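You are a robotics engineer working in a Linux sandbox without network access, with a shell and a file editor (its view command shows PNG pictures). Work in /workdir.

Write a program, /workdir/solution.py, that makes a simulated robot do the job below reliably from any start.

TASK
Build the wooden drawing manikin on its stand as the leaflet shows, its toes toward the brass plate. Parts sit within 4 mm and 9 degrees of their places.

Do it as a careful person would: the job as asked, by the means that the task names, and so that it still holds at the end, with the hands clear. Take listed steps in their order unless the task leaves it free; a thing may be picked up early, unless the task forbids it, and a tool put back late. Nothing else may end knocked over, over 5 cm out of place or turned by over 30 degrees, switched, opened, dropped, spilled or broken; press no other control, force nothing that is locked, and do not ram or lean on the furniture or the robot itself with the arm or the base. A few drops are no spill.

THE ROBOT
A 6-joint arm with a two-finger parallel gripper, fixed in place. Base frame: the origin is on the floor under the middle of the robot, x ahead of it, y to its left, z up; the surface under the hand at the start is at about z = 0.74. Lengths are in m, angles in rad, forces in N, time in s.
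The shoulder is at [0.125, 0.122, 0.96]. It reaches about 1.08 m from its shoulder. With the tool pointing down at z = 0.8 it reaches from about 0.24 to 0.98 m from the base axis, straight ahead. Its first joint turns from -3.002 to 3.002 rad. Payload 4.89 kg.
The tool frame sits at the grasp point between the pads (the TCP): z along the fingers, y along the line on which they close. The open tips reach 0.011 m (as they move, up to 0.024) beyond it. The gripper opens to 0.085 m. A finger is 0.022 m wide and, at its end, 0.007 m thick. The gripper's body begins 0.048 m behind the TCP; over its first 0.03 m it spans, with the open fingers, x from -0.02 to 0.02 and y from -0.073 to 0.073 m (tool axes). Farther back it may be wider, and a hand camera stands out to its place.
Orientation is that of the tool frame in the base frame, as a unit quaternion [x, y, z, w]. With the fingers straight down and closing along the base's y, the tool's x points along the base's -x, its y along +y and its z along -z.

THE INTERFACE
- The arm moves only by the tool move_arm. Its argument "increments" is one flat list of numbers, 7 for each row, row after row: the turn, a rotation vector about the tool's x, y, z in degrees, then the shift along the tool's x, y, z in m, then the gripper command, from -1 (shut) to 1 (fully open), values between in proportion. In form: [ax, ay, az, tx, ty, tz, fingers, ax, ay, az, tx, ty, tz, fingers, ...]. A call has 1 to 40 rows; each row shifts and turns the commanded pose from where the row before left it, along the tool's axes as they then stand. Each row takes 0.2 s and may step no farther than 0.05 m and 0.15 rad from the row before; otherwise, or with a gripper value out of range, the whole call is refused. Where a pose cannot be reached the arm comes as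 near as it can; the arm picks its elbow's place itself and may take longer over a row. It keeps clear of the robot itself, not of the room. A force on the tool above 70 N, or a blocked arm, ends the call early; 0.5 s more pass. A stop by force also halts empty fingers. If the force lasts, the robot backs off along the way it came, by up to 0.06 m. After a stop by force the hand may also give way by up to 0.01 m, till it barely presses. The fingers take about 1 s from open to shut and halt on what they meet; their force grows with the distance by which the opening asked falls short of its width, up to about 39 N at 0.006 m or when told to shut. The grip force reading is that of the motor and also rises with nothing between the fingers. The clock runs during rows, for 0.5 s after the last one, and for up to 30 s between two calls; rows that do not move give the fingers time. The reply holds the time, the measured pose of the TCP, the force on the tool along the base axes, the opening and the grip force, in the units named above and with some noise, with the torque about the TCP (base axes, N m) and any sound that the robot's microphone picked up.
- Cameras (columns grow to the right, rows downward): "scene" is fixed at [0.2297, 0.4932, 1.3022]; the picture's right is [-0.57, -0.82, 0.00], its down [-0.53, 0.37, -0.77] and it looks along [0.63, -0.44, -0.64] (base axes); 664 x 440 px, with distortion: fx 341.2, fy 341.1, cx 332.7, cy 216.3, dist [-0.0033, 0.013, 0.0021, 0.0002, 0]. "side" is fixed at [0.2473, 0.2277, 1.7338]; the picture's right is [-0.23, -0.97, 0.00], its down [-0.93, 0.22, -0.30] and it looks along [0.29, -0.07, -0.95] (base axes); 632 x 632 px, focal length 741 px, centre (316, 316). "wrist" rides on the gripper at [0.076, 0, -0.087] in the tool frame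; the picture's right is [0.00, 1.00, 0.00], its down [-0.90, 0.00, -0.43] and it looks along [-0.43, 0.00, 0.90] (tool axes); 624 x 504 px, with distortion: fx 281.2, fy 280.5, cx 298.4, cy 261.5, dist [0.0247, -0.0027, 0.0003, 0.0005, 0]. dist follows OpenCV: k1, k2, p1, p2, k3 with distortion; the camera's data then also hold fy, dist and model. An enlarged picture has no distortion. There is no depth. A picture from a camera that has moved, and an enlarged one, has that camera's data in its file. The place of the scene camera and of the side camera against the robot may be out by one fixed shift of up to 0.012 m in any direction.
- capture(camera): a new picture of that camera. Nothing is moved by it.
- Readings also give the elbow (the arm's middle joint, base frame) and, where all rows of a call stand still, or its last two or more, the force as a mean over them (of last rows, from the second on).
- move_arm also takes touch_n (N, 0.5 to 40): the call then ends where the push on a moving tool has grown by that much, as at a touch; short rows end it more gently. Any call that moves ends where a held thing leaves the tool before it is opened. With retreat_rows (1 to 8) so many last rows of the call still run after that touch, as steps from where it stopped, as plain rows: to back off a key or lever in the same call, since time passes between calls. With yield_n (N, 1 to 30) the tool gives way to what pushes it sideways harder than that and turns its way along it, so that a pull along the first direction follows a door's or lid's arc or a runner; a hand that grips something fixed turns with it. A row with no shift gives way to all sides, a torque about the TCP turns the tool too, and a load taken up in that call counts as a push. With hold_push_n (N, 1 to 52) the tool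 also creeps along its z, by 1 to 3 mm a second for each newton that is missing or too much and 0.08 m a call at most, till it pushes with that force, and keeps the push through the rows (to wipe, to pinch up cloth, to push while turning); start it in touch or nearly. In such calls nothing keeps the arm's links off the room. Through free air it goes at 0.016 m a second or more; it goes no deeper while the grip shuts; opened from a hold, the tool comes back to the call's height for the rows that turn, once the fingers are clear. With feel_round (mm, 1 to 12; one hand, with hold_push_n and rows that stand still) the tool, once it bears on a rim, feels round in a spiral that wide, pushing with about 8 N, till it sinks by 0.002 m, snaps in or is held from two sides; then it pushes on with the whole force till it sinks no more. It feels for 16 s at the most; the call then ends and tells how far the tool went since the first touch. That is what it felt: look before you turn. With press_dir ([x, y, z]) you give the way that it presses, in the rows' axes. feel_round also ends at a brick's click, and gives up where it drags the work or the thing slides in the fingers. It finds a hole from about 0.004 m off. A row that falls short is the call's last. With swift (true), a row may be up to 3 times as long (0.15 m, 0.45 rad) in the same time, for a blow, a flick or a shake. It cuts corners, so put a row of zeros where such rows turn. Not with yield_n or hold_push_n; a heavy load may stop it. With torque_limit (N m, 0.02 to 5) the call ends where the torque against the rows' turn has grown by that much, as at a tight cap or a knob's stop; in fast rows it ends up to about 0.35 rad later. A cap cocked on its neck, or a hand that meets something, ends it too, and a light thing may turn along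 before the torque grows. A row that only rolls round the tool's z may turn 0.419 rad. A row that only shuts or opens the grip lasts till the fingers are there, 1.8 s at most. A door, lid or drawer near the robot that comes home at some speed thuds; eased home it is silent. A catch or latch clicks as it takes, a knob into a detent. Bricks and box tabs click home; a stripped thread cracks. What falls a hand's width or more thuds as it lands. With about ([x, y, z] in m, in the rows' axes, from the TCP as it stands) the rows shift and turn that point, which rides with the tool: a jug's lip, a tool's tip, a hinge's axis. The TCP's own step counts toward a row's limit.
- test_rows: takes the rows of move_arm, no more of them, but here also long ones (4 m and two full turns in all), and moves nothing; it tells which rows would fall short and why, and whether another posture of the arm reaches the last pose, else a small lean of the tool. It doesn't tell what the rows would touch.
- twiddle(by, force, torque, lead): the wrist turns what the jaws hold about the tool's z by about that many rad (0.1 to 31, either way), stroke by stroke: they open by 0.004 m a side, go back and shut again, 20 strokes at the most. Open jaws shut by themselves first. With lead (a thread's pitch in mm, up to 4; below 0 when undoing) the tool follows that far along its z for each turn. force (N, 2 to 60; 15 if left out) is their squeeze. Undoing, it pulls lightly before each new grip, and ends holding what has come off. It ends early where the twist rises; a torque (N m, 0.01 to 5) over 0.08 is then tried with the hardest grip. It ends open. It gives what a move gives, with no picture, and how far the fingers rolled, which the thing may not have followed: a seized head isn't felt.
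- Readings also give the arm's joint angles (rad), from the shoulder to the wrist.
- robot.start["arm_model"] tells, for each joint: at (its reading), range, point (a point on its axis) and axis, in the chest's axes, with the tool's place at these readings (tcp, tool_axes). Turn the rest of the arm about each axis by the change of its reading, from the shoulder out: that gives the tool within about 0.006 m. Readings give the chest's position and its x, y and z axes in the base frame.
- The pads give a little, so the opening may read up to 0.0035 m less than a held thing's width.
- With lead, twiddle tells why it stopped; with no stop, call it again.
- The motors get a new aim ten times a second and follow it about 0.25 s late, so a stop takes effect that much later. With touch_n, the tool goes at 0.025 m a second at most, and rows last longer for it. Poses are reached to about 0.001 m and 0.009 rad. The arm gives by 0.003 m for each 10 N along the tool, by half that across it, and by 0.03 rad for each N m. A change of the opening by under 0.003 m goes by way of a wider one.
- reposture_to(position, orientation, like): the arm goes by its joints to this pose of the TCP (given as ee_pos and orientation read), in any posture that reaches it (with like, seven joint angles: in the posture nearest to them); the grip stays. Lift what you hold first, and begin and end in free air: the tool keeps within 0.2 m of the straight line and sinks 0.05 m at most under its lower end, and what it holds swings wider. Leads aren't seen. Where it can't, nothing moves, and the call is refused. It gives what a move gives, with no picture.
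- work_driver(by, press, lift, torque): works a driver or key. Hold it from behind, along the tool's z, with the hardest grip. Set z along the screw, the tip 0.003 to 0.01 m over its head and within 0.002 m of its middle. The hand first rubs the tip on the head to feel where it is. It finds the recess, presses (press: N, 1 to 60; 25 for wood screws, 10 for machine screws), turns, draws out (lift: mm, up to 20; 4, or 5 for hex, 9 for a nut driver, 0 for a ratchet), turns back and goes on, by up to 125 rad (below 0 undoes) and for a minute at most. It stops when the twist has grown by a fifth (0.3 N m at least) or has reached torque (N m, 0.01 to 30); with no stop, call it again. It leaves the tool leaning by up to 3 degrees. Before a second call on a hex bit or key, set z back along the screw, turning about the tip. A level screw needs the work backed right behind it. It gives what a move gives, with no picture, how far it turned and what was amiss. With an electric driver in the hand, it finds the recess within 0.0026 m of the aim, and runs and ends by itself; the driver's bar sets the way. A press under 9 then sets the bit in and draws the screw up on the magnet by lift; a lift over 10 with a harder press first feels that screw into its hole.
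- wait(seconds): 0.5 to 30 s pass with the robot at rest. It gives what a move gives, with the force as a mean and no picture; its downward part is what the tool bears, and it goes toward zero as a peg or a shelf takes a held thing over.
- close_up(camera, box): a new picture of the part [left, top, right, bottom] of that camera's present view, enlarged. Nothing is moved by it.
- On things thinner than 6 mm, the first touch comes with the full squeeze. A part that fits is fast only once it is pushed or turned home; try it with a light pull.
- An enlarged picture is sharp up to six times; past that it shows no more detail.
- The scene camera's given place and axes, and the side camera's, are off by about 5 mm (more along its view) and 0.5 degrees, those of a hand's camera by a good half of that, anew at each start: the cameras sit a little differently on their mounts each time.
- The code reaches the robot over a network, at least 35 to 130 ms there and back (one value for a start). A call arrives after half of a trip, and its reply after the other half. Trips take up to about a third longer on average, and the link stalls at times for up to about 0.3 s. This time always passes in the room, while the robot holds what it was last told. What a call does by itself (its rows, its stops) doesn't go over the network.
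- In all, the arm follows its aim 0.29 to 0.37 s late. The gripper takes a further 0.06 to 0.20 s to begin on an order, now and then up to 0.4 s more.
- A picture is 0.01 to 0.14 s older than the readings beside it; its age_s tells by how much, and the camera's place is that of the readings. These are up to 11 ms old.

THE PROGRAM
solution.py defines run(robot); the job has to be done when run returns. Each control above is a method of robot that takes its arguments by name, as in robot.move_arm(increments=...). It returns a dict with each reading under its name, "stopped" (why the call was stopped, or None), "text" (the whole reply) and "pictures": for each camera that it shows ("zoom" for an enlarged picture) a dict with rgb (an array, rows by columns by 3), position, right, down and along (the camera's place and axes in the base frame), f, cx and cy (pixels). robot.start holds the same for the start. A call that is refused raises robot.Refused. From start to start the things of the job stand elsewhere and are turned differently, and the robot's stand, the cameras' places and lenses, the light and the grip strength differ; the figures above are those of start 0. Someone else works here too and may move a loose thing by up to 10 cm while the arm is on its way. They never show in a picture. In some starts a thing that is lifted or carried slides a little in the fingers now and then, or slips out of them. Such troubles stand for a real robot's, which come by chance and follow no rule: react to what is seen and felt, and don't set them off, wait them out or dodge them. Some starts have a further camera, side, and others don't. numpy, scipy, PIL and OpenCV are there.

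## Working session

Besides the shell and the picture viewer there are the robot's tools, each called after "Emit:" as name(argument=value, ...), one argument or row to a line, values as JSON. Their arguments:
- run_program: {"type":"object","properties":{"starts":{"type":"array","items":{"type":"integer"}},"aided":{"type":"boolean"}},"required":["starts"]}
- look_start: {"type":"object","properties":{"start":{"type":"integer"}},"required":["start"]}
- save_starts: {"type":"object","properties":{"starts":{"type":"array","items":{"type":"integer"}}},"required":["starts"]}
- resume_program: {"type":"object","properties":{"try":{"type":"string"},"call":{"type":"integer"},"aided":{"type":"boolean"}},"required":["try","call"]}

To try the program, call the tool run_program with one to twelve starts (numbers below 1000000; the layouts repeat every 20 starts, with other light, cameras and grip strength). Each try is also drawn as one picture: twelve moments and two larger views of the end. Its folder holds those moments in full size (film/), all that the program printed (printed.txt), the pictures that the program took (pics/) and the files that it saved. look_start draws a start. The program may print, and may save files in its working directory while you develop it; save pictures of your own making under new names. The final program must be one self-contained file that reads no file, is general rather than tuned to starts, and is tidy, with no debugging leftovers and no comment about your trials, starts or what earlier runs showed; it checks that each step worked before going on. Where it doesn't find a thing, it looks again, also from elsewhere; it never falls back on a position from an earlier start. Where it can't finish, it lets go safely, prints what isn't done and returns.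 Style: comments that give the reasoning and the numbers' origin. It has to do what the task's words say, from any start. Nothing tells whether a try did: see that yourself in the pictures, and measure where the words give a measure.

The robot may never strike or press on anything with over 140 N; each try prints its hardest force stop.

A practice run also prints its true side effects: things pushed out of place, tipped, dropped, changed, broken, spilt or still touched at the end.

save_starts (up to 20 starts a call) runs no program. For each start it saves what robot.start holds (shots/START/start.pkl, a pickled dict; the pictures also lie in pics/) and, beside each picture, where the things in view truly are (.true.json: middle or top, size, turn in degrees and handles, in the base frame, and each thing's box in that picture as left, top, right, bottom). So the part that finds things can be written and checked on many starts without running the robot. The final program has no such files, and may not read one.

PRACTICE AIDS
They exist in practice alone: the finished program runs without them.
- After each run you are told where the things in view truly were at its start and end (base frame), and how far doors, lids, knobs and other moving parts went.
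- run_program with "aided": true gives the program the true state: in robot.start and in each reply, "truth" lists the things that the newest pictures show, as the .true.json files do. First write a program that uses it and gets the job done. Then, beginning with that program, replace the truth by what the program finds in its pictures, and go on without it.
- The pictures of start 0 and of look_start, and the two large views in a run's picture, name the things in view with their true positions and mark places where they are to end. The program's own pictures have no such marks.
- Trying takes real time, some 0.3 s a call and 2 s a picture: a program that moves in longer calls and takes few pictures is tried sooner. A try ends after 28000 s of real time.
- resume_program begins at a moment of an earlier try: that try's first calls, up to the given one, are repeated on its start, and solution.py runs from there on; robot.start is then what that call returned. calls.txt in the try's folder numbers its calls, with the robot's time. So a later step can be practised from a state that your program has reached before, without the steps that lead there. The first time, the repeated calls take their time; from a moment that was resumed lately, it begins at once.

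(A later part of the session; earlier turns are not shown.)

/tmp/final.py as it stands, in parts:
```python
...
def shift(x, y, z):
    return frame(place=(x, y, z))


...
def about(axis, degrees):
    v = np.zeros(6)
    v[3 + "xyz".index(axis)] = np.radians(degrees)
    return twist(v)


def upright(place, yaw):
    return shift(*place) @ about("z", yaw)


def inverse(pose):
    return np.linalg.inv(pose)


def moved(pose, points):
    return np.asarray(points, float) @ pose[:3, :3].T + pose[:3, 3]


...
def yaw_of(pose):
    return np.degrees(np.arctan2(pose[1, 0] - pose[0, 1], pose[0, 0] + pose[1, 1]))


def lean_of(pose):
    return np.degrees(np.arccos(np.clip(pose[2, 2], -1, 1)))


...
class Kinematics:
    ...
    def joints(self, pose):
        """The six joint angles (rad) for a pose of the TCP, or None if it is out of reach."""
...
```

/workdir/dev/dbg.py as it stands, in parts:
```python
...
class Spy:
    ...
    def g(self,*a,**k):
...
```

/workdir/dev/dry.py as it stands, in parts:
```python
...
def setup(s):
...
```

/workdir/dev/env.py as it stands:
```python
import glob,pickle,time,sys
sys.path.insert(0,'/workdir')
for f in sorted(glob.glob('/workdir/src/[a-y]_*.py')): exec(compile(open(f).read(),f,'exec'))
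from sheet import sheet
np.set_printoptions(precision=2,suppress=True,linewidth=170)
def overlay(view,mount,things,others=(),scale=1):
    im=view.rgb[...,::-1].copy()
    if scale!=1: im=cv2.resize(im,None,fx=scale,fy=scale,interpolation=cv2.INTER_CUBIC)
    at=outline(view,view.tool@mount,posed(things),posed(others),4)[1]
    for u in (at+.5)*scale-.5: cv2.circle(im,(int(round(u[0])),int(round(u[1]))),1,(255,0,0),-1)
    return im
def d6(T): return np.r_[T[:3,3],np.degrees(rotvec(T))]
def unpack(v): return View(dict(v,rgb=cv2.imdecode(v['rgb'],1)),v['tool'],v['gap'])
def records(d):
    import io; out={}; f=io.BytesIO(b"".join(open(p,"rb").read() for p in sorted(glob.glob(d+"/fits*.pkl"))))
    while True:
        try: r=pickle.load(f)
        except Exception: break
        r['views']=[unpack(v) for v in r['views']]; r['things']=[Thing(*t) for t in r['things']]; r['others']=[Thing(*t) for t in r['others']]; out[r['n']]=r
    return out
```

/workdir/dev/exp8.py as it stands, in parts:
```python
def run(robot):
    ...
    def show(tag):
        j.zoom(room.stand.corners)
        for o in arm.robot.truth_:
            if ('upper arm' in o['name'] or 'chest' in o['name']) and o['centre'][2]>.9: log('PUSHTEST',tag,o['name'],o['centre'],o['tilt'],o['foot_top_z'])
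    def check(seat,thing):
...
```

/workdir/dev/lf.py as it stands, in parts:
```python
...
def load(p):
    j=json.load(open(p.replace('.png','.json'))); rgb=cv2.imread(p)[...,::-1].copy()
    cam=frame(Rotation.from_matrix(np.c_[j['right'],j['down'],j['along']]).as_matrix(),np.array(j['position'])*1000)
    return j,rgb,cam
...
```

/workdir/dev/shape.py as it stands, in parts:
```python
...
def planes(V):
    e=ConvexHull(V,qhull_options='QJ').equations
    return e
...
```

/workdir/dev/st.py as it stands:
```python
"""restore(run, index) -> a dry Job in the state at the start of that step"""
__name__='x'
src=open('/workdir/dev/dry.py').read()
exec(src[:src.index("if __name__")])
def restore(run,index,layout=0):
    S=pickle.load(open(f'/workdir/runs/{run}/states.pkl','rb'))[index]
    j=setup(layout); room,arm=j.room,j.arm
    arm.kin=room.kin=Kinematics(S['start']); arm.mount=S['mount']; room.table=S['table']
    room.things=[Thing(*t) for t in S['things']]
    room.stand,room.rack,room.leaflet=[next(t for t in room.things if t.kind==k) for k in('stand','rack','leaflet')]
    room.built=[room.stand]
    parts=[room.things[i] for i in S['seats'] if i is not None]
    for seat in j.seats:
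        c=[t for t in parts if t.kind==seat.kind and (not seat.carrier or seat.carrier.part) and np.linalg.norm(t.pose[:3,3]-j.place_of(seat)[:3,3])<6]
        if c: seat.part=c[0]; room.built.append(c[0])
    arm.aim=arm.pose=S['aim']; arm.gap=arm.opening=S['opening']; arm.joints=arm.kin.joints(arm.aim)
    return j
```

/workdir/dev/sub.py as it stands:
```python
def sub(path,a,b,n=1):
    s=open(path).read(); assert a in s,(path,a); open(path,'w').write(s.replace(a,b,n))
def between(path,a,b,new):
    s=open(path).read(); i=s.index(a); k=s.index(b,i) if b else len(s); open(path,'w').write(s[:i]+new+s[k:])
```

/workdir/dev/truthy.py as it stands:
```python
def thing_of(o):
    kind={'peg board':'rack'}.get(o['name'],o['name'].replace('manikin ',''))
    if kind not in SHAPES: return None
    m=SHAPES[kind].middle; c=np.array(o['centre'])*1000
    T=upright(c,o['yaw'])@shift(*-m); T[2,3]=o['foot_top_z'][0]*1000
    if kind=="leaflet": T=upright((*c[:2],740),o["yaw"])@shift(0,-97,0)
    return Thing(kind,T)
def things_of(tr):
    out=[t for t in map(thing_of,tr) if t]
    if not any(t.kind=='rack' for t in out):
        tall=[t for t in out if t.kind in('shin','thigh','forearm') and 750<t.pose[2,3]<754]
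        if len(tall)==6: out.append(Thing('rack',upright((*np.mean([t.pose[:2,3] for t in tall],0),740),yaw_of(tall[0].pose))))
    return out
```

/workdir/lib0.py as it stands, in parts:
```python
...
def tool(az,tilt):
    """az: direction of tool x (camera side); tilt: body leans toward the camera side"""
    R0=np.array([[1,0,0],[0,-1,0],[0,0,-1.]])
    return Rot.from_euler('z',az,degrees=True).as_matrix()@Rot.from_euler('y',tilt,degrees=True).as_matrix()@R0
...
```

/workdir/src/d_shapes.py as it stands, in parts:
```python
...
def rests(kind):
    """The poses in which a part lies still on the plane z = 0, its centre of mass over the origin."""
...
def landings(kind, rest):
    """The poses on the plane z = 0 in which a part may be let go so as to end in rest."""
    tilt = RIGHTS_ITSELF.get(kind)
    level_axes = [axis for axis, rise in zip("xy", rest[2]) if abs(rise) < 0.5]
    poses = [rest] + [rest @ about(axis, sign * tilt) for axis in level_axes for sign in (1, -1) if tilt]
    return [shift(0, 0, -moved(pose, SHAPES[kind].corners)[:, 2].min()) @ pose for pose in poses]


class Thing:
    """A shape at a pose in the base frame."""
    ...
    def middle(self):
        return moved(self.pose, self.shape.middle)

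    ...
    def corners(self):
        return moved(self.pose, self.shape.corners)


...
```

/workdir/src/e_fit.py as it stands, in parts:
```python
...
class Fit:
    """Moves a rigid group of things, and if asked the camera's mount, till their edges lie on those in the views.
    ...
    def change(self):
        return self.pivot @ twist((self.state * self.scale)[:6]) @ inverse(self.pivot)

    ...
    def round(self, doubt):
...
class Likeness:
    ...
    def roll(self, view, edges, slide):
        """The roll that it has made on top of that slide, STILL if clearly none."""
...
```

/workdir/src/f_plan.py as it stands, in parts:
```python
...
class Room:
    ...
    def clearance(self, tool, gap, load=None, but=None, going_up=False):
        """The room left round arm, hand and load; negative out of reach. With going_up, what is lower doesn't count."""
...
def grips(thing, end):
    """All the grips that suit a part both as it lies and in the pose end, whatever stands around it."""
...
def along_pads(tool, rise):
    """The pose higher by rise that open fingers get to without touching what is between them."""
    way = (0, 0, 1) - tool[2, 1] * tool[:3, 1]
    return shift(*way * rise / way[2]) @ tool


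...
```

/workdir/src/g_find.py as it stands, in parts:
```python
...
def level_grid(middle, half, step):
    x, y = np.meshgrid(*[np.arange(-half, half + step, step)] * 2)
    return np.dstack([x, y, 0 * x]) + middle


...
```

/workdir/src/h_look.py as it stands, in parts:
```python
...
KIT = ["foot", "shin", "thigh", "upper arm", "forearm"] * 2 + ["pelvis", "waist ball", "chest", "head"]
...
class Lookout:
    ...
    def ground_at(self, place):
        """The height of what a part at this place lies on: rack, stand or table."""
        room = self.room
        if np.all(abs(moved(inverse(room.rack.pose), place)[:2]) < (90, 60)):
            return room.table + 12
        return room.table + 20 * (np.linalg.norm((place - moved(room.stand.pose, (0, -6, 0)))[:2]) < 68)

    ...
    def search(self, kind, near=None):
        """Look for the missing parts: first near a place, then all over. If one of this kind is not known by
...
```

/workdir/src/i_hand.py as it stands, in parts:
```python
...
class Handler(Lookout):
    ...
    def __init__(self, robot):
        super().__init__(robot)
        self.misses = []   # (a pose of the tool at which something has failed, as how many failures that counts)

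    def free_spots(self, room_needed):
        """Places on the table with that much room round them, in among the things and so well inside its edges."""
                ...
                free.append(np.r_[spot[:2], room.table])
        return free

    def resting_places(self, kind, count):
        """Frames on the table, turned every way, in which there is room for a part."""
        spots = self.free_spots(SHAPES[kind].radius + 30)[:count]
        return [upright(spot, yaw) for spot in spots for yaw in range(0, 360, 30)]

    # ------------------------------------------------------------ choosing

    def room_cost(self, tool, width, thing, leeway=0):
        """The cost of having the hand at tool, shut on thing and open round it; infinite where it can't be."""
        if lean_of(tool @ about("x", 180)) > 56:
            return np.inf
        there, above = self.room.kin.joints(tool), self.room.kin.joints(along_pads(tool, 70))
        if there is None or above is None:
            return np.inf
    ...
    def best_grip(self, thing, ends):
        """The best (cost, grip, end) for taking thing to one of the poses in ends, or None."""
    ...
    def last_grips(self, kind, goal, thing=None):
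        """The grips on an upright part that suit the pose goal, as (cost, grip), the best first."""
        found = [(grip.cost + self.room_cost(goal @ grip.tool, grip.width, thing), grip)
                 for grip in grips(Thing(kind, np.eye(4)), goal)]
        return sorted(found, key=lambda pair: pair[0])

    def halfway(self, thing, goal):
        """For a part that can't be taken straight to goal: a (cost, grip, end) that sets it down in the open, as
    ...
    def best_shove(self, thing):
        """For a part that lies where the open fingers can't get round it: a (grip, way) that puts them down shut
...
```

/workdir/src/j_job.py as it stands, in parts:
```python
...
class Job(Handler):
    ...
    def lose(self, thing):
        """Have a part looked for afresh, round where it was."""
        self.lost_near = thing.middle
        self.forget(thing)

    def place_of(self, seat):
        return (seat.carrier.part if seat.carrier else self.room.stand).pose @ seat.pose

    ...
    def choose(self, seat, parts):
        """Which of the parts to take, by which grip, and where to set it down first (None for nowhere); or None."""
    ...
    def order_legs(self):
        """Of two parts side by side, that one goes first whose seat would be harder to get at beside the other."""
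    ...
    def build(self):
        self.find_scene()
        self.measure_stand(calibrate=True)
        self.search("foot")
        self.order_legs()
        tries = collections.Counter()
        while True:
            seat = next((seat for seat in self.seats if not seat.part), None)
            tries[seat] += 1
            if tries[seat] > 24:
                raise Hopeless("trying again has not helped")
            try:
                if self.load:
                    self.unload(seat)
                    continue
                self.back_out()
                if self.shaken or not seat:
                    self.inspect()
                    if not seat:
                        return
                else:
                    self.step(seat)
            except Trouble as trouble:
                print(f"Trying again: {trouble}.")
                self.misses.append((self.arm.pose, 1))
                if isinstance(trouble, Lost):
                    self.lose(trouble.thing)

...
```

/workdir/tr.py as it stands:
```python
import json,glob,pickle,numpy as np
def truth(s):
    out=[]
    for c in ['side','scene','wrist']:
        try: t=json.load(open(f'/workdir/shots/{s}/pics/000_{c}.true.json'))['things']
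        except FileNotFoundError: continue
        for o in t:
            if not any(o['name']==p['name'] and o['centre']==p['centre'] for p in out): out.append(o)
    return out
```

```bash
cd /workdir; cat > /tmp/c1.py <<'EOF'
exec(open('dev/st.py').read())
j=restore('029_start240',-1)
R=records('runs/029_start240'); r=R[122]; print(r['who'],r['things'][0].kind)
t0=r['things'][0]; f=Fit([t0],r['others'],r['views'],r['mount'],r['pivot'],r['freedom'],r['doubt'])
print('guess lean',lean_of(t0.pose),'fit',lean_of(f.change@t0.pose), (f.change@t0.pose)[2,:3])
print([ (round(lean_of(x),1),np.round(x[2],2)) for x in rests('chest')])
for name,pose in (('guess',t0.pose),('fit',f.change@t0.pose)):
    t=Thing('chest',pose)
    for end in landings('chest',rests('chest')[0]):
        G=list(grips(t,end))
        print(name,round(lean_of(end)),np.round(end[2,:3],2),len(G),[(round(g.cost),g.width,round(lean_of(t.pose@g.tool@about('x',180))),round(lean_of(end@g.tool@about('x',180)))) for g in sorted(G,key=lambda g:g.cost)[:5]])
    j.room.things.append(t)
    seat=next(s for s in j.seats if not s.part); h=j.halfway(t,j.place_of(seat)); print('halfway',h and (h[0],h[1].width,lean_of(h[2])))
    j.room.things.pop()
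EOF
python3 /tmp/c1.py; grep -E "chest" runs/02[1-7]*/log.txt | grep -E "take chest.*lean [1-9][0-9]" | cut -c1-160
```

```text
identify chest
guess lean 82.99999999999999 fit 86.56585527193332 [0.09 0.99 0.06]
[(np.float64(0.0), array([0., 0., 1., 0.])), (np.float64(83.0), array([ 0.  ,  0.99,  0.12, 12.49]))]
guess 0 [0. 0. 1.] 8 [(119, 13.4, 43, 40), (119, 13.4, 43, 40), (120, 13.4, 38, 45), (120, 13.4, 38, 45), (120, 13.4, 48, 35)]
guess 10 [0.   0.17 0.98] 10 [(114, 13.4, 38, 35), (114, 13.4, 38, 35), (114, 13.4, 43, 30), (114, 13.4, 43, 30), (116, 13.4, 48, 25)]
guess 10 [ 0.   -0.17  0.98] 4 [(126, 13.4, 48, 45), (126, 13.4, 48, 45), (126, 13.4, 43, 50), (126, 13.4, 43, 50)]
guess 10 [-0.17  0.    0.98] 8 [(146, 13.4, 43, 41), (146, 13.4, 43, 41), (146, 13.4, 38, 46), (146, 13.4, 38, 46), (147, 13.4, 48, 36)]
guess 10 [0.17 0.   0.98] 8 [(146, 13.4, 43, 41), (146, 13.4, 43, 41), (146, 13.4, 38, 46), (146, 13.4, 38, 46), (147, 13.4, 48, 36)]
halfway None
fit 0 [0. 0. 1.] 7 [(135, 13.4, 42, 45), (135, 13.4, 42, 45), (135, 13.4, 47, 40), (135, 13.4, 47, 40), (136, 13.4, 52, 35)]
fit 10 [0.   0.17 0.98] 9 [(129, 13.4, 42, 35), (129, 13.4, 42, 35), (130, 13.4, 47, 30), (130, 13.4, 47, 30), (131, 13.4, 52, 25)]
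fit 10 [ 0.   -0.17  0.98] 3 [(142, 13.4, 47, 50), (142, 13.4, 47, 50), (142, 13.4, 52, 45)]
fit 10 [-0.17  0.    0.98] 7 [(149, 13.4, 42, 46), (149, 13.4, 42, 46), (149, 13.4, 47, 41), (149, 13.4, 47, 41), (150, 13.4, 52, 36)]
fit 10 [0.17 0.   0.98] 7 [(149, 13.4, 42, 46), (149, 13.4, 42, 46), (149, 13.4, 47, 41), (149, 13.4, 47, 41), (150, 13.4, 52, 36)]
halfway None
runs/025_start228/log.txt:[1046 #436] take chest [ 258. -454.  756.] lean 85 cost 133 w 13.4 pitch 60 com [29.  0. 31.]
runs/025_start229/log.txt:[965 #437] take chest [ 447. -238.  756.] lean 85 cost 133 w 13.4 pitch 60 com [29.  0. 31.]
runs/025_start229/log.txt:[1114 #508] take chest [ 546. -176.  756.] lean 86 cost 131 w 13.4 pitch 50 com [-27.  -0.  35.]
runs/026_start221/log.txt:[3624 #741] take chest [ 544. -491.  756.] lean 86 cost 132 w 13.4 pitch 50 com [27. -0. 35.]
runs/026_start223/log.txt:[1302 #480] take chest [ 441. -408.  776.] lean 86 cost 94 w 67.2 pitch 90 com [ 0. -6. 13.]
runs/026_start223/log.txt:[1391 #510] take chest [ 287. -543.  756.] lean 86 cost 129 w 13.4 pitch 45 com [23. -0. 39.]
runs/026_start226/log.txt:[1929 #752] take chest [ 352. -467.  757.] lean 85 cost 128 w 13.4 pitch 45 com [-23.  -0.  39.]
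runs/026_start228/log.txt:[1123 #436] take chest [ 275. -464.  756.] lean 86 cost 132 w 13.4 pitch 50 com [27. -0. 36.]
runs/026_start237/log.txt:[1570 #637] take chest [ 740. -376.  756.] lean 86 cost 133 w 13.4 pitch 60 com [-29.  -0.  31.]
```

```bash
cd /workdir; cat > /tmp/c1.py <<'EOF'
exec(open('dev/st.py').read())
j=restore('029_start240',-1); room=j.room
R=records('runs/029_start240'); r=R[122]
t0=r['things'][0]; f=Fit([t0],r['others'],r['views'],r['mount'],r['pivot'],r['freedom'],r['doubt'])
t=Thing('chest',f.change@t0.pose); room.things.append(t)
print('leaflet',np.round(room.leaflet.pose[:3,3]),yaw_of(room.leaflet.pose),'chest',t.middle,'axis',t.pose[:3,2])
seat=next(s for s in j.seats if not s.part); goal=j.place_of(seat)
for end in landings('chest',rests('chest')[0])[:2]:
    for g in sorted(grips(t,end),key=lambda g:g.cost):
        T=t.pose@g.tool; print(round(g.cost),round(lean_of(T@about('x',180))),np.round(T[:3,0],1),j.room_cost(T,g.width,t),room.clearance(T,g.width+9,but=t,going_up=True),room.clearance(along_pads(T,70),g.width+9,but=t,going_up=True),room.kin.joints(T))
print('endwise',[(round(g.cost),g.width,round(j.room_cost(t.pose@g.tool,g.width,t))if j.room_cost(t.pose@g.tool,g.width,t)<np.inf else 'inf') for g in sorted(grips(t,t.pose),key=lambda g:g.cost)][:12])
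for count,rest in itertools.product((4,14),sorted(rests('chest'),key=lean_of)):
    kind='chest'
    onward=[(grip.cost,grip) for better in rests(kind) if lean_of(better)<lean_of(rest)-30 for end in landings(kind,better) for grip in grips(Thing(kind,rest),end)]
    onward=sorted(onward or j.last_grips(kind,goal,t),key=lambda p:p[0])[:4]
    places=j.resting_places(kind,count)
    suitable=[p for p in places if any(j.room_cost(p@rest@g.tool,g.width,t)<10 for c,g in onward if c<onward[0][0]+15)]
    print(count,round(lean_of(rest)),len(places),[(tuple(np.round(p[:2,3]).astype(int).tolist()),round(yaw_of(p))) for p in suitable][:14],len(suitable))
    print([ (x:=j.best_grip(t,[p@end for p in suitable])) and round(x[0]) for end in landings(kind,rest)])
EOF
python3 /tmp/c1.py 2>&1 | cut -c1-400
```

```text
leaflet [693. -49. 740.] -93.27130964842864 chest [ 580.57 -183.27  756.14] axis [0.87 0.5  0.06]
135 42 [-0.6 -0.4  0.7] inf -13.942577950524516 17.942115904952985 [-0.33  0.81  1.45  1.68  2.05 -0.74]
135 42 [ 0.6  0.4 -0.7] inf -13.942577950524509 0.0 [-0.33  0.81  1.45  1.68  2.05  2.4 ]
135 47 [-0.6 -0.4  0.7] inf -32.99673409887732 -1.2872356571238157 [-0.31  0.85  1.39  1.59  2.09 -0.69]
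135 47 [ 0.6  0.4 -0.7] inf -32.9967340988776 -1.2872356571238086 [-0.31  0.85  1.39  1.59  2.09  2.45]
136 52 [-0.5 -0.4  0.8] inf -51.34140322652221 -19.927506507088786 [-0.3   0.9   1.33  1.48  2.14 -0.63]
138 37 [-0.7 -0.4  0.6] 33.62580383479523 3.814567548695095 30.0 [-0.35  0.77  1.51  1.78  2.   -0.79]
138 37 [ 0.7  0.4 -0.6] inf 0.0 1.6598409877148204 [-0.35  0.77  1.51  1.78  2.    2.35]
129 42 [-0.6 -0.4  0.7] inf -13.942577950524516 17.942115904952985 [-0.33  0.81  1.45  1.68  2.05 -0.74]
129 42 [ 0.6  0.4 -0.7] inf -13.942577950524509 0.0 [-0.33  0.81  1.45  1.68  2.05  2.4 ]
130 47 [ 0.6  0.4 -0.7] inf -32.9967340988776 -1.2872356571238086 [-0.31  0.85  1.39  1.59  2.09  2.45]
130 47 [-0.6 -0.4  0.7] inf -32.99673409887732 -1.2872356571238157 [-0.31  0.85  1.39  1.59  2.09 -0.69]
131 52 [-0.5 -0.4  0.8] inf -51.34140322652221 -19.927506507088786 [-0.3   0.9   1.33  1.48  2.14 -0.63]
131 37 [-0.7 -0.4  0.6] 33.62580383479523 3.814567548695095 30.0 [-0.35  0.77  1.51  1.78  2.   -0.79]
131 37 [ 0.7  0.4 -0.6] inf 0.0 1.6598409877148204 [-0.35  0.77  1.51  1.78  2.    2.35]
133 27 [-0.8 -0.5  0.4] 0.052762626860356744 26.41492822324504 30.0 [-0.4   0.69  1.63  1.96  1.89 -0.89]
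133 27 [ 0.8  0.5 -0.4] inf 0.0 19.654767363898173 [-0.4   0.69  1.63  1.96  1.89  2.26]
endwise [(70, 67.2, 3), (70, 67.2, 0), (70, 67.2, 2), (70, 67.2, 0), (72, 67.2, 4), (72, 67.2, 0), (73, 67.2, 1), (73, 67.2, 0), (78, 67.2, 5), (78, 67.2, 0), (79, 67.2, 0), (79, 67.2, 0)]
4 0 0 [] 0
[None, None, None, None, None]
4 83 0 [] 0
[None, None, None]
14 0 0 [] 0
[None, None, None, None, None]
14 83 0 [] 0
[None, None, None]
```

```bash
cd /workdir; cat dev/dry.py | cut -c1-220; head -c 1500 dev/dry5.py; grep -n "resting_places\|free_spots" src/*.py
```

```text
exec(open('/workdir/dev/env.py').read()); exec(open('/workdir/dev/truthy.py').read())
from tr import truth
def setup(s):
    class R: start=pickle.load(open(f'/workdir/shots/{s}/start.pkl','rb'))
    j=Job(R); room=j.room; arm=j.arm
    room.things=[t for t in things_of(truth(s))]
    room.stand,room.rack=[next(t for t in room.things if t.kind==k) for k in('stand','rack')]
    if not any(t.kind=='leaflet' for t in room.things):
        a=unit((room.rack.middle-room.stand.middle)*(1,1,0)); b=bearing_of(a)+180+20
        room.things.append(Thing('leaflet',upright(room.stand.pose[:3,3],b)@shift(200,260,0)))
        while min(np.linalg.norm(t.middle-room.things[-1].middle) if abs(moved(inverse(room.things[-1].pose),t.middle)[0])>260 else -moved(inverse(room.things[-1].pose),t.middle)[1] for t in room.things[:-1])<70: room.th
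    room.leaflet=min([t for t in room.things if t.kind=='leaflet'],key=lambda t:np.linalg.norm(t.middle-room.stand.middle))
    room.built=[room.stand]; j.missing=[]; j.rows=0; j.hi=[]; j.bad=[]; j.carry=0
    def follow(p,**k):
        j.rows+=len(p)+4.5; arm.aim=arm.pose=p[-1]; q=arm.kin.joints(p[-1]); arm.joints=arm.joints if q is None else q
        if j.load: j.hi.append(max((q@j.load.grip)[2,3] for q in p)-740); j.carry+=len(p)+4.5
        return False
    arm.follow=follow; arm.learn_aim=lambda:None; arm.objections=lambda p:(False,False)
    arm.picture=lambda box=None:np.linalg.norm((arm.pose@arm.mount)[:3,3]-room.stand.pose[:3,3]); j.stand_has_moved=lambda:False
    def slid():
        j.load.thing.pose=arm.pose@j.load.grip; return False
    j.load_has_slid=slid
    def fingers(o): arm.gap=arm.opening=o if o else j.w
    arm.fingers=fingers
    j.fit=lambda *a,**k:type('F',(),dict(match=.9,points=100,change=np.eye(4)))
    take=j.take
    def lose(t):
        r=max(rests(t.kind),key=lambda r:r[2,:3]@t.pose[2,:3]); t.pose=upright((*t.middle[:2],room.table),yaw_of(t.pose@inverse(r)))@r
    def tk(t,g):
        j.w=g.width; take(t,g)
        if g.cost>45: j.bad.append(f'{t.kind} w{g.width} cost {g.cost:.0f}')
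    j.take=tk; j.takes=[]; j.lose=lose
    def press(seat,end):
        arm.aim=arm.pose=end@inverse(j.load.grip); c=room.clearance(arm.aim,j.load.gap+9,but=j.load.thing,going_up=True)
        if c<5 or arm.joints[2]>2.65: j.bad.append(f'{seat.kind} clear {c:.1f} q3 {arm.kin.joints(arm.aim)[2]:.2f}')
        return 0
    j.press=press
    sd=j.set_down
    def set_down(e): j.bad.append(f'half {j.load.thing.kind} {lean_of(e[0]):.0f}'); sd(e)
    j.set_down=set_down
    vf=j.view_from
    def view_from(*a):
        r=vf(*a); who=sys._getframe(1).f_code.co_name
        if not r and who in('measure_carrier','side_views'): j.bad.append('no '+who)
        return r
    j.view_from=view_from
    arm.aim=arm.pose=about('z',15)@shift(540,0,1130)@pointing(180,0)
    return j
def fill(j,seat):
    for _ in range(7):
        try: j.step(seat)
        except Trouble as e:
            j.bad.append(f'{seat.kind}: {e}'); break
        if seat.part: return True
    t=j.load.thing if j.load else next(t for t in j.loose if t.kind==seat.kind); j.load=None
    t.pose=j.place_of(seat)@seat.sag; seat.part=t; j.room.built.append(t); j.arm.aim=j.arm.pose=about('z',15)@shift(540,0,1130)@pointing(180,0)
    return False
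if __name__=='__main__':
  for s in map(int,sys.argv[1:]):
    j=setup(s); t0=time.time(); tops=[]; j.order_legs()
    for seat in j.seats:
        j.hi=[]; fill(j,seat); tops.append(round(max(j.hi or [0])-(j.place_of(seat)[2,3]-740+seat.plunge+15)))
        if seat.kind in('foot','thigh','head'): j.side_views([seat.part])
    j.side_views([q.part for q in j.seats if q.kind in('head','forearm')])
    print(s,j.bad,'stand views',len(j.view_stand())//2,'over hover',tops,'move s',round(j.rows*.2),'carry',round(j.carry*.2),'cpu',round(time.time()-t0),flush=True)
"""random drops near the stand and the rack: how many can be got at, directly or after shoves"""
exec(open('/workdir/dev/st.py').read())
def depth(thing,pts):
    p=moved(inverse(thing.pose),pts)
    return min((p@pc.planes[:,:3].T+pc.planes[:,3]).max(1).min() for pc in thing.shape.pieces)
for s in map(int,sys.argv[1:]):
    j=setup(s); room=j.room; rng=np.random.default_rng(s); j.order_legs()
    c=moved(room.stand.pose,(0,-6,0)); best=[]
    for o in (room.rack,room.leaflet):
        rc=moved(o.pose,o.shape.cloud); rc=rc[rc[:,2]<760]; p=min(rc,key=lambda q:np.linalg.norm((q-c)[:2])); best.append((np.linalg.norm((p-c)[:2])-70,p))
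    gap,p=min(best,key=lambda b:b[0]); d=unit((p-c)*(1,1,0)); print(s,'gaps',[round(b[0]) for b in best],flush=True)
    if gap>70: continue
    for seat in j.seats:
        t=next(t for t in j.loose if t.kind==seat.kind)
        if seat.kind not in('pelvis','chest'):
          for rep in range(3 if seat.kind=='forearm' else 1):
            for _ in range(300):
                rest=rests(t.kind)[rng.integers(1,len(rests(t.kind)))]
                t.pose=upright(np.r_[(p-d*gap/2)[:2]+rng.normal(0,15,2),room.table],rng.uniform(0,360))@rest
                cl=moved(t.pose,t.shape.cloud[::2])
                if all(depth(x,cl)>.5 for x in room.things if x is not t and np.linalg.norm(x.middle-t.middle)<300): break
            else: continue
            if seat.kind!='forearm': continue
            out=[]; t0=time.time()
            for k in range(4):
   src/i_hand.py:17:    def free_spots(self, room_needed):
src/i_hand.py:31:    def resting_places(self, kind, count):
src/i_hand.py:33:        spots = self.free_spots(SHAPES[kind].radius + 30)[:count]
src/i_hand.py:106:            suitable = [place for place in self.resting_places(kind, count) if any(
src/i_hand.py:294:        places = self.resting_places(thing.kind, 6)
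```

```bash
cd /workdir; cat > dev/ed12.py <<'EOF'
from sub import *
I,J='src/i_hand.py','src/j_job.py'
between(I,"    def free_spots(self, room_needed):","    # ------------------------------------------------------------ choosing",'''    def note_layout(self):
        """All that lies in among the kit as it was laid out, and between it and the leaflet, is surely table."""
        foot = moved(self.room.leaflet.pose, [(-200, 0, 0), (200, 0, 0)])
        self.bounds = ConvexHull(np.vstack([foot] + [thing.middle for thing in self.room.things])[:, :2]).equations

    def resting_places(self, thing, count):
        """Frames on the table, turned every way, that leave 30 mm round a part: at count spots, nearest the stand."""
        room, free = self.room, []
        others = np.vstack([moved(other.pose, other.shape.cloud) for other in room.things if other is not thing])
        spots = level_grid(room.stand.middle, 700, 10).reshape(-1, 3)[:, :2]
        spots = spots[(spots @ self.bounds[:, :2].T + self.bounds[:, 2]).max(1) < -20]
        spots = spots[KDTree(others[:, :2]).query(spots)[0] > thing.shape.radius + 30]
        for spot in spots[np.argsort(np.linalg.norm(spots - room.stand.middle[:2], axis=1))]:
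            if len(free) < count and all(np.linalg.norm(spot - other) > 60 for other in free):
                free.append(spot)
        return [upright((*spot, room.table), yaw) for spot in free for yaw in range(0, 360, 30)]

''')
sub(I,'''        self.misses = []   # (a pose of the tool at which something has failed, as how many failures that counts)
''','''        self.misses = []     # (a pose of the tool at which something has failed, as how many failures that counts)
        self.bounds = None   # the sides of the part of the table on which parts may be set down
''')
sub(I,"self.resting_places(kind, count)","self.resting_places(thing, count)")
sub(I,"self.resting_places(thing.kind, 6)","self.resting_places(thing, 6)")
sub(J,'''        self.search("foot")
''','''        self.search("foot")
        self.note_layout()
''')
sub('dev/dry.py',"room.built=[room.stand]; j.missing=[];","room.built=[room.stand]; j.note_layout(); j.missing=[];")
sub('dev/st.py',"    room.things=[Thing(*t) for t in S['things']]\n","    room.things=[Thing(*t) for t in pickle.load(open(f'/workdir/runs/{run}/states.pkl','rb'))[0]['things']]; room.leaflet=next(t for t in room.things if t.kind=='leaflet'); j.note_layout()\n    room.things=[Thing(*t) for t in S['things']]\n")
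EOF
PYTHONPATH=dev python3 dev/ed12.py; sed -i 's/resting_places(kind,count)/resting_places(t,count)/' /tmp/c1.py; python3 /tmp/c1.py 2>&1 | tail -8 | cut -c1-300
cat > dev/dry6.py <<'EOF'
"""free spots at each stage; random drops between a part's place and the stand: does the planner get it onto its seat"""
exec(open('/workdir/dev/st.py').read())
def depth(thing,pts):
    p=moved(inverse(thing.pose),pts)
    return min((p@pc.planes[:,:3].T+pc.planes[:,3]).max(1).min() for pc in thing.shape.pieces)
seed=int(sys.argv[1]); kinds=sys.argv[2].split(',')
for s in map(int,sys.argv[3:]):
    j=setup(s); room=j.room; rng=np.random.default_rng(s+100*seed); j.order_legs(); res=[]; nfree=[]
    for k,seat in enumerate(j.seats):
        t=next(t for t in j.loose if t.kind==seat.kind); nfree.append(len(j.resting_places(t,30))//12)
        if (seat.kind in kinds or kinds==['all']) and (k+s+seed)%2==0 or seat.kind in kinds and KIT.count(seat.kind)==1:
            home=t.middle
            for _ in range(300):
                rest=rests(t.kind)[rng.integers(1,len(rests(t.kind)))]; u=rng.uniform(0,1)
                p=np.r_[(home*u+room.stand.middle*(1-u))[:2]+rng.normal(0,35,2),room.table]; p[2]=j.ground_at(p)
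                t.pose=upright(p,rng.uniform(0,360))@rest; cl=moved(shift(0,0,1.5)@t.pose,t.shape.cloud[::2])
                if all(depth(x,cl)>.5 for x in room.things if x is not t and np.linalg.norm(x.middle-t.middle)<300): break
            out=[]; t0=time.time(); start=t.pose; keep=[(x,x.pose) for x in j.loose]
            for _ in range(7):
                c=j.choose(seat,[t])
                if not c:
                    sh=not j.best_grip(t,[t.pose]) and j.best_shove(t)
                    if not sh: out.append('STUCK'); break
                    t.pose=shift(*sh[1]*.7)@t.pose; t.pose=shift(0,0,j.ground_at(t.middle)-t.corners[:,2].min())@t.pose; out.append('shove'); continue
                x,g,stop=c
                if stop is None: out.append('ok'); break
                x.pose=stop; j.lose(x); out.append(('other ' if x is not t else '')+f'w{g.width:.0f}>{lean_of(x.pose):.0f}')
            else: out.append('LOOP')
            res.append(f"{seat.kind}@{np.linalg.norm((start[:3,3]-room.stand.middle)[:2]):.0f} {' '.join(out)} {time.time()-t0:.0f}s")
            if out[-1]!='ok': pickle.dump((s,k,[(x.kind,start if x is t else x.pose) for x in room.things],room.things.index(t)),open(f'/tmp/stuck_{seed}_{s}_{k}.pkl','wb'))
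            for x,p in keep: x.pose=p
        t.pose=j.place_of(seat)@seat.sag; seat.part=t; room.built.append(t)
    print(s,'free',nfree,'|',' | '.join(res),flush=True)
EOF
(timeout 560 python3 dev/dry6.py 0 chest 0 1 2 3 4 5 6 7 8 9 > /tmp/e1.txt 2>&1 & timeout 560 python3 dev/dry6.py 0 chest 10 11 12 13 14 15 16 17 18 19 > /tmp/e2.txt 2>&1; wait); cat /tmp/e1.txt /tmp/e2.txt
```

```text
4 0 48 [((407, 29), 0), ((407, 29), 30), ((407, 29), 60), ((407, 29), 90), ((407, 29), 120), ((407, 29), 150), ((407, 29), 180), ((407, 29), -150), ((407, 29), -120), ((407, 29), -90), ((407, 29), -60), ((407, 29), -30), ((587, -141), 0), ((587, -141), 30)] 36
[173, 135, None, 187, 187]
4 83 48 [((407, 29), 0), ((407, 29), 30), ((407, 29), 60), ((407, 29), 90), ((407, 29), 180), ((347, 49), 0), ((347, 49), 30), ((347, 49), 60), ((347, 49), 90), ((347, 49), 150), ((347, 49), 180), ((587, -141), 0), ((587, -141), 30), ((587, -141), 150)] 31
[79, 69, 107]
14 0 48 [((407, 29), 0), ((407, 29), 30), ((407, 29), 60), ((407, 29), 90), ((407, 29), 120), ((407, 29), 150), ((407, 29), 180), ((407, 29), -150), ((407, 29), -120), ((407, 29), -90), ((407, 29), -60), ((407, 29), -30), ((587, -141), 0), ((587, -141), 30)] 36
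[173, 135, None, 187, 187]
14 83 48 [((407, 29), 0), ((407, 29), 30), ((407, 29), 60), ((407, 29), 90), ((407, 29), 180), ((347, 49), 0), ((347, 49), 30), ((347, 49), 60), ((347, 49), 90), ((347, 49), 150), ((347, 49), 180), ((587, -141), 0), ((587, -141), 30), ((587, -141), 150)] 31
[79, 69, 107]
0 free [9, 10, 8, 8, 7, 7, 8, 17, 4, 18, 20, 21, 21, 21] | chest@137 w13>83 w13>0 ok 22s
1 free [23, 24, 21, 21, 20, 20, 27, 30, 16, 30, 30, 30, 30, 30] | chest@174 w13>0 ok 17s
2 free [18, 20, 12, 12, 11, 11, 15, 24, 8, 25, 27, 28, 28, 28] | chest@86 w13>0 ok 12s
3 free [22, 22, 19, 19, 18, 18, 23, 30, 16, 30, 30, 30, 30, 30] | chest@213 w13>0 ok 11s
4 free [22, 21, 20, 20, 18, 18, 18, 27, 10, 27, 26, 30, 30, 30] | chest@176 w13>0 ok 11s
5 free [16, 18, 11, 11, 10, 10, 12, 24, 8, 25, 20, 24, 24, 24] | chest@336 w13>0 ok 17s
6 free [12, 13, 10, 10, 10, 10, 12, 22, 7, 23, 22, 29, 27, 29] | chest@306 w13>0 ok 14s
7 free [27, 30, 23, 23, 22, 22, 29, 30, 18, 30, 30, 30, 30, 30] | chest@236 w67>83 w13>0 ok 25s
8 free [30, 30, 30, 30, 30, 30, 30, 30, 29, 30, 30, 30, 30, 30] | chest@172 w13>0 ok 16s
9 free [10, 11, 7, 7, 5, 5, 8, 19, 4, 20, 19, 19, 21, 20] | chest@310 w67>83 w13>0 ok 32s
10 free [16, 18, 11, 11, 12, 12, 15, 22, 7, 26, 21, 26, 26, 26] | chest@221 w13>0 ok 8s
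11 free [18, 17, 14, 14, 13, 13, 15, 26, 10, 29, 25, 25, 27, 29] | chest@97 w13>0 ok 8s
12 free [22, 23, 16, 16, 16, 16, 18, 30, 8, 30, 30, 30, 30, 30] | chest@197 w13>0 ok 13s
13 free [26, 25, 24, 24, 21, 21, 27, 30, 14, 30, 30, 30, 30, 30] | chest@89 w67>83 w13>0 ok 24s
14 free [18, 20, 17, 17, 15, 15, 19, 25, 9, 25, 27, 27, 30, 30] | chest@175 w13>0 ok 17s
15 free [9, 10, 6, 6, 6, 6, 8, 18, 3, 22, 18, 19, 20, 20] | chest@98 w13>0 ok 9s
16 free [18, 19, 13, 13, 13, 13, 18, 24, 8, 26, 25, 30, 30, 30] | chest@242 w13>83 w13>0 ok 29s
17 free [9, 10, 7, 7, 8, 8, 9, 16, 5, 21, 18, 19, 20, 20] | chest@136 w13>0 ok 15s
18 free [24, 22, 19, 19, 18, 18, 21, 29, 18, 30, 29, 30, 30, 30] | chest@195 w13>0 ok 12s
19 free [25, 26, 22, 22, 23, 23, 24, 30, 15, 30, 30, 30, 30, 30] | chest@242 w13>0 ok 11s
```

```bash
cd /workdir; PYTHONPATH=dev python3 - <<'EOF'
from sub import *
I='src/i_hand.py'
sub(I,'''        """Frames on the table, turned every way, that leave 30 mm round a part: at count spots, nearest the stand."""
''','''        """Frames on the table, turned every way, that leave 30 mm round a part. They lie at count spots: near the
        stand, and rather not toward the table's front edge, over which a part that topples might roll."""
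''')
sub(I,'''        for spot in spots[np.argsort(np.linalg.norm(spots - room.stand.middle[:2], axis=1))]:
''','''        offsets = spots - room.stand.middle[:2]
        costs = np.linalg.norm(offsets, axis=1) + np.maximum(0, -offsets @ room.leaflet.pose[:2, 1])
        for spot in spots[np.argsort(costs)]:
''')
EOF
(python3 dev/dry6.py 1 all 0 1 2 3 4 5 6 7 8 9 > /tmp/e1.txt 2>&1 & python3 dev/dry6.py 1 all 10 11 12 13 14 15 16 17 18 19 > /tmp/e2.txt 2>&1; wait); sed 's/free.*\] |//' /tmp/e1.txt /tmp/e2.txt
```

```text
Still running in the background as job /tmp/bash_jobs.1000/6a60a65a850a (pid 7766).
```

```bash
cd /workdir; for s in 240 241 243 245 252 257; do echo == $s; grep -E "leant|blocked|TURN|BACKED|heard" runs/029_start$s/log.txt | cut -c1-200 | head -5; grep -E "score 0\.[0-3]" runs/029_start$s/log.txt | sed 's/  */ /g' | cut -c1-120 | head -5;  grep -E "VERDICT (forearm|head)" runs/029_start$s/log.txt | sed 's/.*VERDICT//; s/  */ /g' | tr '\n' ';'; echo; done; awk '/===== shin/{f=1} /===== thigh/{f=0} f' runs/029_start240/log.txt | grep -vE "stand_has_moved|fingers|find_turn" | sed 's/  */ /g; s/\[ /[/g' | cut -c1-150 | head -48
```

```text
== 240
[668 #243]   ! <genexpr> follow travel gap 0.1 F [-0.5, 0.6, -0.2] z 0.908  {'heard': 'thud'}
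[298 #128] fit24 held foot score 0.36 HIDDEN gap 16.5 T [-0.1 -1.3 0.9]

== 241
 head [ 0.1 0.4 -1.1] ; forearm [-2.1 0.1 -3.1] -1.0; forearm [ 3.2 2.7 -3.1] 0.0;
== 243
 head [ 0.1 -0.3 -1.1] ; forearm [-2.8 -2.2 -3.1] 2.0; forearm [ 2.3 2.2 -3.1] 1.0;
== 245
 head [-0.3 0.4 -1.1] ; forearm [-2.6 1.5 -3.1] 1.0; forearm [ 2.1 -0.7 -3.1] 0.0;
== 252
[729 #282] fit72 held thigh score 0.39 HIDDEN gap 23.2 T [-0.4 -0.4 -0.1]
 head [-0. 0.4 -1.1] ; forearm [-2.7 0.6 -3.1] -1.0; forearm [ 1.9 -0.4 -3.1] -2.0;
== 257
[696 #259] fit67 held thigh score 0.08 HIDDEN gap 23.1 T [-0.4 -0. 0.3]
 head [ 0.8 -0.2 -1.1] ; forearm [-1.9 -0.4 -3.1] 1.0; forearm [ 3.3 1.4 -3.1] -3.0;
[554 #204] ===== shin
[566 #204] take shin [551. 360. 785.] lean 0 cost 13 w 19.6 pitch 30 com [6. -0. 15.]
[582 #211] fit45 come_over shin [-0.22 0.4 0. 0. 0. 0.35] match 0.98 177 T [0.2 -0.8 0.6]
[603 #219] fit46 held shin score 0.65 gap 19.4 T [0.2 -1. 0.8]
[610 #222] fit48 held shin score 0.69 gap 19.4 T [-0.2 -1. 1.4]
[615 #224] feel [-0.25 -0.29 12.3 ] F [-0.34 -0.08 0.03] 
[617 #225] feel [-0.23 0.21 7.5 ] F [-1.37 0.85 -0.7 ] TOUCH 
[619 #226] rest [-0.3 0.14 7.6 ] F [-0.24 0.56 -0.48] 
[622 #227] feel [-0.23 0.41 -0.1 ] F [-0.2 -0.09 0.4 ] TOUCH 
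[624 #228] fit50 held shin score 0.67 gap 19.4 T [0. -0.1 0.7]
[624 #228] insert -> True calls 5 [-0.23 0.41 -0.1 ]
[630 #231] fit51 check_seat shin [0.47 0.12 0.47 -0.2 -0.37 -0.47] match 0.96 133 T [0.1 -0.8 0.1]
[630 #231] home shin [0.5 0.1 0.5 -0.2 -0.4 -0.5]
[630 #231] ===== shin
[634 #231] take shin [652. 456. 785.] lean 0 cost 13 w 19.6 pitch 30 com [6. -0. 15.]
[646 #236] fit52 come_over shin [0.82 -0.32 0. 0. 0. 0.61] match 0.98 179 T [-0.5 1. 0.6]
[668 #243] ! <genexpr> follow travel gap 0.1 F [-0.5, 0.6, -0.2] z 0.908 {'heard': 'thud'}
[668 #243] TROUBLE in step : the shin is no longer held
[668 #243] UNLOAD gap 0.1 [566. 306. 908.]
[669 #244] FORGET shin [566. 305. 894.]
[669 #244] ===== inspect
[669 #244] MEASURE STAND
[671 #246] ! <genexpr> follow travel gap 0.1 F [0.0, -1.0, 0.2] z 0.9078 STOP stopped in row 1: the held thing left the tool; the commanded pose is no
[671 #246] TROUBLE in measure_stand : the arm did not arrive (stopped in row 1: the held thing left the tool; the commanded pose is now the measured o
[671 #246] ===== inspect
[671 #246] MEASURE STAND
[710 #269] fit54 measure_stand stand [-0.05 0.04 0. 0. 0. 0.1 ] match 0.86 worst 0.79 3055 T [-0.4 -0.4 0.1] [-0. -0. 0. -0. -0. -0.]
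[710 #269] stand [497.44 169.4 855.9 ] -88.0 table 739.4
[731 #277] fit55 examine foot [-0. 0.59 0.08 -0.24 0.21 -0.11] match 0.95 worst 0.94 180 T [-1. -0.2 0.5] of [0.94 0.95 0.95 0.28 0.38 0.19 0.17 0.13 
[731 #277] home foot [0. 0.5 0.1 -0.3 0.1 -0.1]
[732 #277] fit56 examine shin [0.18 0.14 -4.77 -0.19 -0.03 5.25] match 0.97 worst 0.96 137 T [-0.3 -0.7 0.4] of [0.96 0.96 0.97 0.53 0.3 0.48 0.55 0.5
[732 #277] home shin [0.2 0.1 0.2 -0.2 -0.1 -0. ]
[732 #277] inspected
[732 #277] ===== shin
[732 #277] scan [566. 305.] 0 missing 1
[745 #286] fit57 identify shin [0.51 -0.15 -0.05 -3.43 -2.4 -3.28] match 0.91 worst 0.88 208 T [1. -0.5 0.9]
[745 #286] identify [597. 274.] 0.93 -> shin [603. 274.5 749.1] 123 lean 86
[750 #286] take shin [603. 274. 749.] lean 86 cost 12 w 19.6 pitch 80 com [11. -0. 20.]
[762 #293] fit60 come_over shin [1.14 0.08 -0.01 0. 0. -0.01] match 0.98 194 T [-0.2 -0.6 0.9]
[773 #298] SET DOWN [673. 213. 747.] 86 1
[780 #301] fit61 held shin score 0.64 gap 19.3 T [0.1 -0.6 -0.1]
[786 #304] fit63 held shin score 0.69 gap 19.3 T [0.5 -0.6 -0.4]
[792 #306] ! <genexpr> follow feel gap 19.3 F [0.2, 0.0, 1.1] z 0.7676 TOUCH 
[796 #308] FORGET shin [691. 242. 749.]
[796 #308] ===== shin
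[796 #308] scan [691. 242.] 0 missing 1
[806 #317] fit65 identify shin [0.37 0.1 0.17 -1.89 -1.47 0.09] match 0.97 worst 0.96 192 T [0.8 -0.8 -0.3]
[806 #317] identify [687. 240.] 0.96 -> shin [690.2 242.8 749.3] 148 lean 87
```

```bash
cd /workdir; for s in 029_start241 029_start243 029_start257 029_start245 027_start246; do echo == $s; grep -E "\] (arms|stand |home forearm|VERDICT forearm)" runs/$s/log.txt | sed 's/  */ /g; s/\[ /[/g; s/upper arm/UA/g' | cut -c1-130; done; echo; grep -h "VERDICT forearm" runs/02[1-9]*/log.txt | sed 's/.*forearm//; s/[][]//g' | awk '{if ($3>-5 && $3<-1) {x=($1<0?-$1:$1); y=($2<0?-$2:$2); n++; sx+=x; sy+=y*y; if(y>1.5)c++; if(y>2.5)d++}} END {print n, sx/n, sqrt(sy/n), c, d}'; grep -h "" /tmp/e1.txt /tmp/e2.txt | wc -l
```

```text
== 029_start241
[88 #40] stand [480.13 -331.21 856.23] -127.6 table 739.73
[1114 #416] arms chest [0.1 0.3] -0.0
[1199 #445] arms chest [0. 0.3] 0.6 UA [42. 0.8] 0.6
[1293 #475] arms chest [0.4 0.4] 0.3 UA [42. 1.] 0.2 UA [-41.6 0.1] 0.3
[1397 #500] home forearm [-0.6 0.6 -1.2 1.5 0.4 -2.4]
[1403 #504] arms chest [0.4 0.4] -0.1 UA [42.1 0.7] -0.1 UA [-41.2 0.2] 0.1
[1487 #529] home forearm [-0.1 0.5 -0.8 1.3 0.4 0. ]
[1541 #552] stand [480.07 -331.48 856.24] -127.4 table 739.74
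[1553 #556] arms chest [0.6 0.3] 0.3 UA [42. 0.6] 0.0 UA [-40.9 -0.1] 0.4
[1558 #560] arms chest [0.4 0.2] 0.8 UA [41.8 0.8] 0.5 UA [-41.6 -0.1] -0.0
[1575 #570] home forearm [0.3 0.7 0.1 0.8 0.1 -2. ]
[1576 #570] home forearm [0.1 -0.3 0.3 1.2 0. -1.3]
[1580 #572] VERDICT forearm [-2.1 0.1 -3.1] -1.0
[1580 #572] VERDICT forearm [3.2 2.7 -3.1] 0.0
== 029_start243
[82 #40] stand [423.44 -358. 856.75] -43.5 table 740.25
[1047 #374] arms chest [0.2 -0. ] 0.0
[1116 #402] arms chest [-0.3 0.2] -0.2 UA [41.7 0.1] -0.2
[1208 #437] arms chest [-0.4 -0. ] 1.3 UA [41.5 1. ] 1.0 UA [-42.5 -1. ] 1.3
[1302 #465] arms chest [-0. 0.4] 0.5 UA [41.6 0.9] 0.5 UA [-42.1 0.1] 0.5
[1426 #488] home forearm [-0.1 -0.4 -0.9 -0.2 0.8 0.2]
[1432 #492] arms chest [-0.1 0.4] 0.5 UA [41.6 0.9] 0.5 UA [-41.6 0.1] 0.6
[1524 #517] home forearm [0.7 0.5 -0.7 0.7 -0.1 0.5]
[1577 #540] stand [423.52 -358.06 856.75] -43.4 table 740.25
[1589 #544] arms chest [0.1 0.5] 0.2 UA [41.4 1.1] 0.4 UA [-41.5 0.4] 0.4
[1594 #548] arms chest [-0.1 0.4] 0.4 UA [41.2 1.1] 0.5 UA [-41.9 0.1] 0.2
[1608 #558] home forearm [0.2 -0.1 -0.2 -0.1 -0.1 -0.9]
[1609 #558] home forearm [0.2 -0.3 0.2 0.3 0.5 0.7]
[1613 #560] VERDICT forearm [-2.8 -2.2 -3.1] 2.0
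[1613 #560] VERDICT forearm [2.3 2.2 -3.1] 1.0
== 029_start257
[80 #40] stand [541.52 -141.41 856.32] -140.7 table 739.82
[1024 #376] arms chest [-0.5 0.2] 0.2
[1094 #404] arms chest [-0.2 0. ] 0.4 UA [41.7 0.3] 0.4
[1169 #434] arms chest [0.1 0.1] 0.2 UA [41.8 0.4] 0.1 UA [-41.9 0. ] 0.2
[1256 #459] home forearm [-1. 0.1 1.4 0.2 0.1 -0.7]
[1263 #463] arms chest [-0.3 0.2] 0.4 UA [41.4 0.6] 0.3 UA [-41.7 0. ] 0.2
[1369 #492] home forearm [-0.9 0. -0.3 -0.3 0.5 1.7]
[1417 #511] stand [541.48 -141.51 856.32] -140.9 table 739.82
[1428 #515] arms chest [0.2 0. ] 1.1 UA [41.4 0.5] 0.1 UA [-41.2 -0.7] 0.9
[1434 #519] arms chest [-0.1 0.3] 0.3 UA [41.1 0.1] -0.7 UA [-41.7 0.1] 0.3
[1454 #529] home forearm [-0.5 -0.6 0.5 0.3 0.4 -3. ]
[1455 #529] home forearm [-0.2 0.8 0.3 -0.3 -0.1 1.3]
[1459 #531] VERDICT forearm [-1.9 -0.4 -3.1] 1.0
[1459 #531] VERDICT forearm [3.3 1.4 -3.1] -3.0
== 029_start245
[85 #40] stand [610.55 -293.17 856.43] 48.7 table 739.93
[965 #403] arms chest [0.1 0.1] -0.1
[1063 #435] arms chest [-0.3 0.2] 0.2
[1108 #451] arms chest [-0.2 0.3] -0.3 UA [41.9 0.1] -0.3
[1187 #482] arms chest [0.2 0. ] 0.2 UA [42. 0.5] -0.0 UA [-41.8 -0.1] 0.2
[1279 #508] home forearm [-0.6 -0.2 -0.4 -0.4 -0.1 -0.9]
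[1285 #512] arms chest [-0.7 0. ] 0.2 UA [41.1 0.5] -0.0 UA [-42.2 -0.1] 0.0
[1441 #540] arms chest [-0.4 0.2] 0.0 UA [41.4 0.5] -0.2 UA [-40.8 0.1] -0.3
[1586 #572] arms chest [-0.3 0.3] 0.1 UA [41.4 0.6] -0.2 UA [-40.8 0.2] -0.3
[1697 #596] home forearm [-0.6 -0. -0.7 -0. 0. 0.7]
[1731 #615] stand [610.5 -293.38 856.43] 48.4 table 739.93
[1741 #619] arms chest [0.1 0.2] 0.3 UA [41.8 0.3] 0.3 UA [-40.4 -0. ] -0.1
[1746 #623] arms chest [-0.1 0.1] 0.0 UA [41.7 0. ] 0.0 UA [-41.9 -0. ] 0.2
[1760 #633] home forearm [0.3 0.6 -0.3 0. -0.4 -0.3]
[1761 #633] home forearm [0.3 0.6 -0.8 -0.2 0. 0.8]
[1764 #635] VERDICT forearm [-2.6 1.5 -3.1] 1.0
[1764 #635] VERDICT forearm [2.1 -0.7 -3.1] 0.0
== 027_start246
[73 #36] stand [476.01 -131.01 856.83] 50.7 table 740.33
[793 #277] stand [475.71 -131.3 856.83] 50.7 table 740.33
[1424 #506] arms chest [-0.1 0.3] 0.0
[1527 #538] arms chest [0.5 0.4] -0.1 UA [-41.5 0.4] -0.1
[1692 #589] stand [475.79 -130.77 856.83] 50.4 table 740.33
[1706 #592] arms chest [-0.6 -0.4] -0.4 UA [-42.6 -0.1] -0.4
[1745 #613] arms chest [0.1 -0.2] -0.4 UA [-41.9 0.1] -0.4
[1825 #646] arms chest [-0.2 -0.1] -0.4 UA [-42.1 0.2] -0.4
[1929 #681] arms chest [-0.4 -0.2] -0.1 UA [-42. -0.1] 0.1 UA [41.7 -0.3] -0.1
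[2019 #706] home forearm [-0.2 0. -1.2 0.2 0.3 0.6]
[2026 #710] arms chest [-0. -0.1] 0.2 UA [-41.7 -0.3] 0.4 UA [41.7 -0.1] 0.2
[2119 #735] home forearm [-0.3 -0.4 -1.3 -0.3 0.4 -0. ]
[2157 #754] stand [475.64 -130.86 856.82] 50.4 table 740.32
[2165 #758] arms chest [-0.6 -0.6] -0.1 UA [-42.3 -0.7] -0.1 UA [41.1 -0.9] -0.0
[2169 #762] arms chest [-0.3 -0.1] -0.0 UA [-42. -0.2] -0.0 UA [41.4 -0.2] 0.1
[2185 #772] home forearm [-0.1 0.3 -0.5 0.2 -0.4 0.7]
[2186 #772] home forearm [0.3 -0.1 -0.4 -0.4 -0.2 -0.6]
[2189 #774] VERDICT forearm [-1.9 1.2 -3.1] 0.0
[2189 #774] VERDICT forearm [1.9 -0.4 -3.1] -1.0

40 2.4125 1.1131 5 2
8
```

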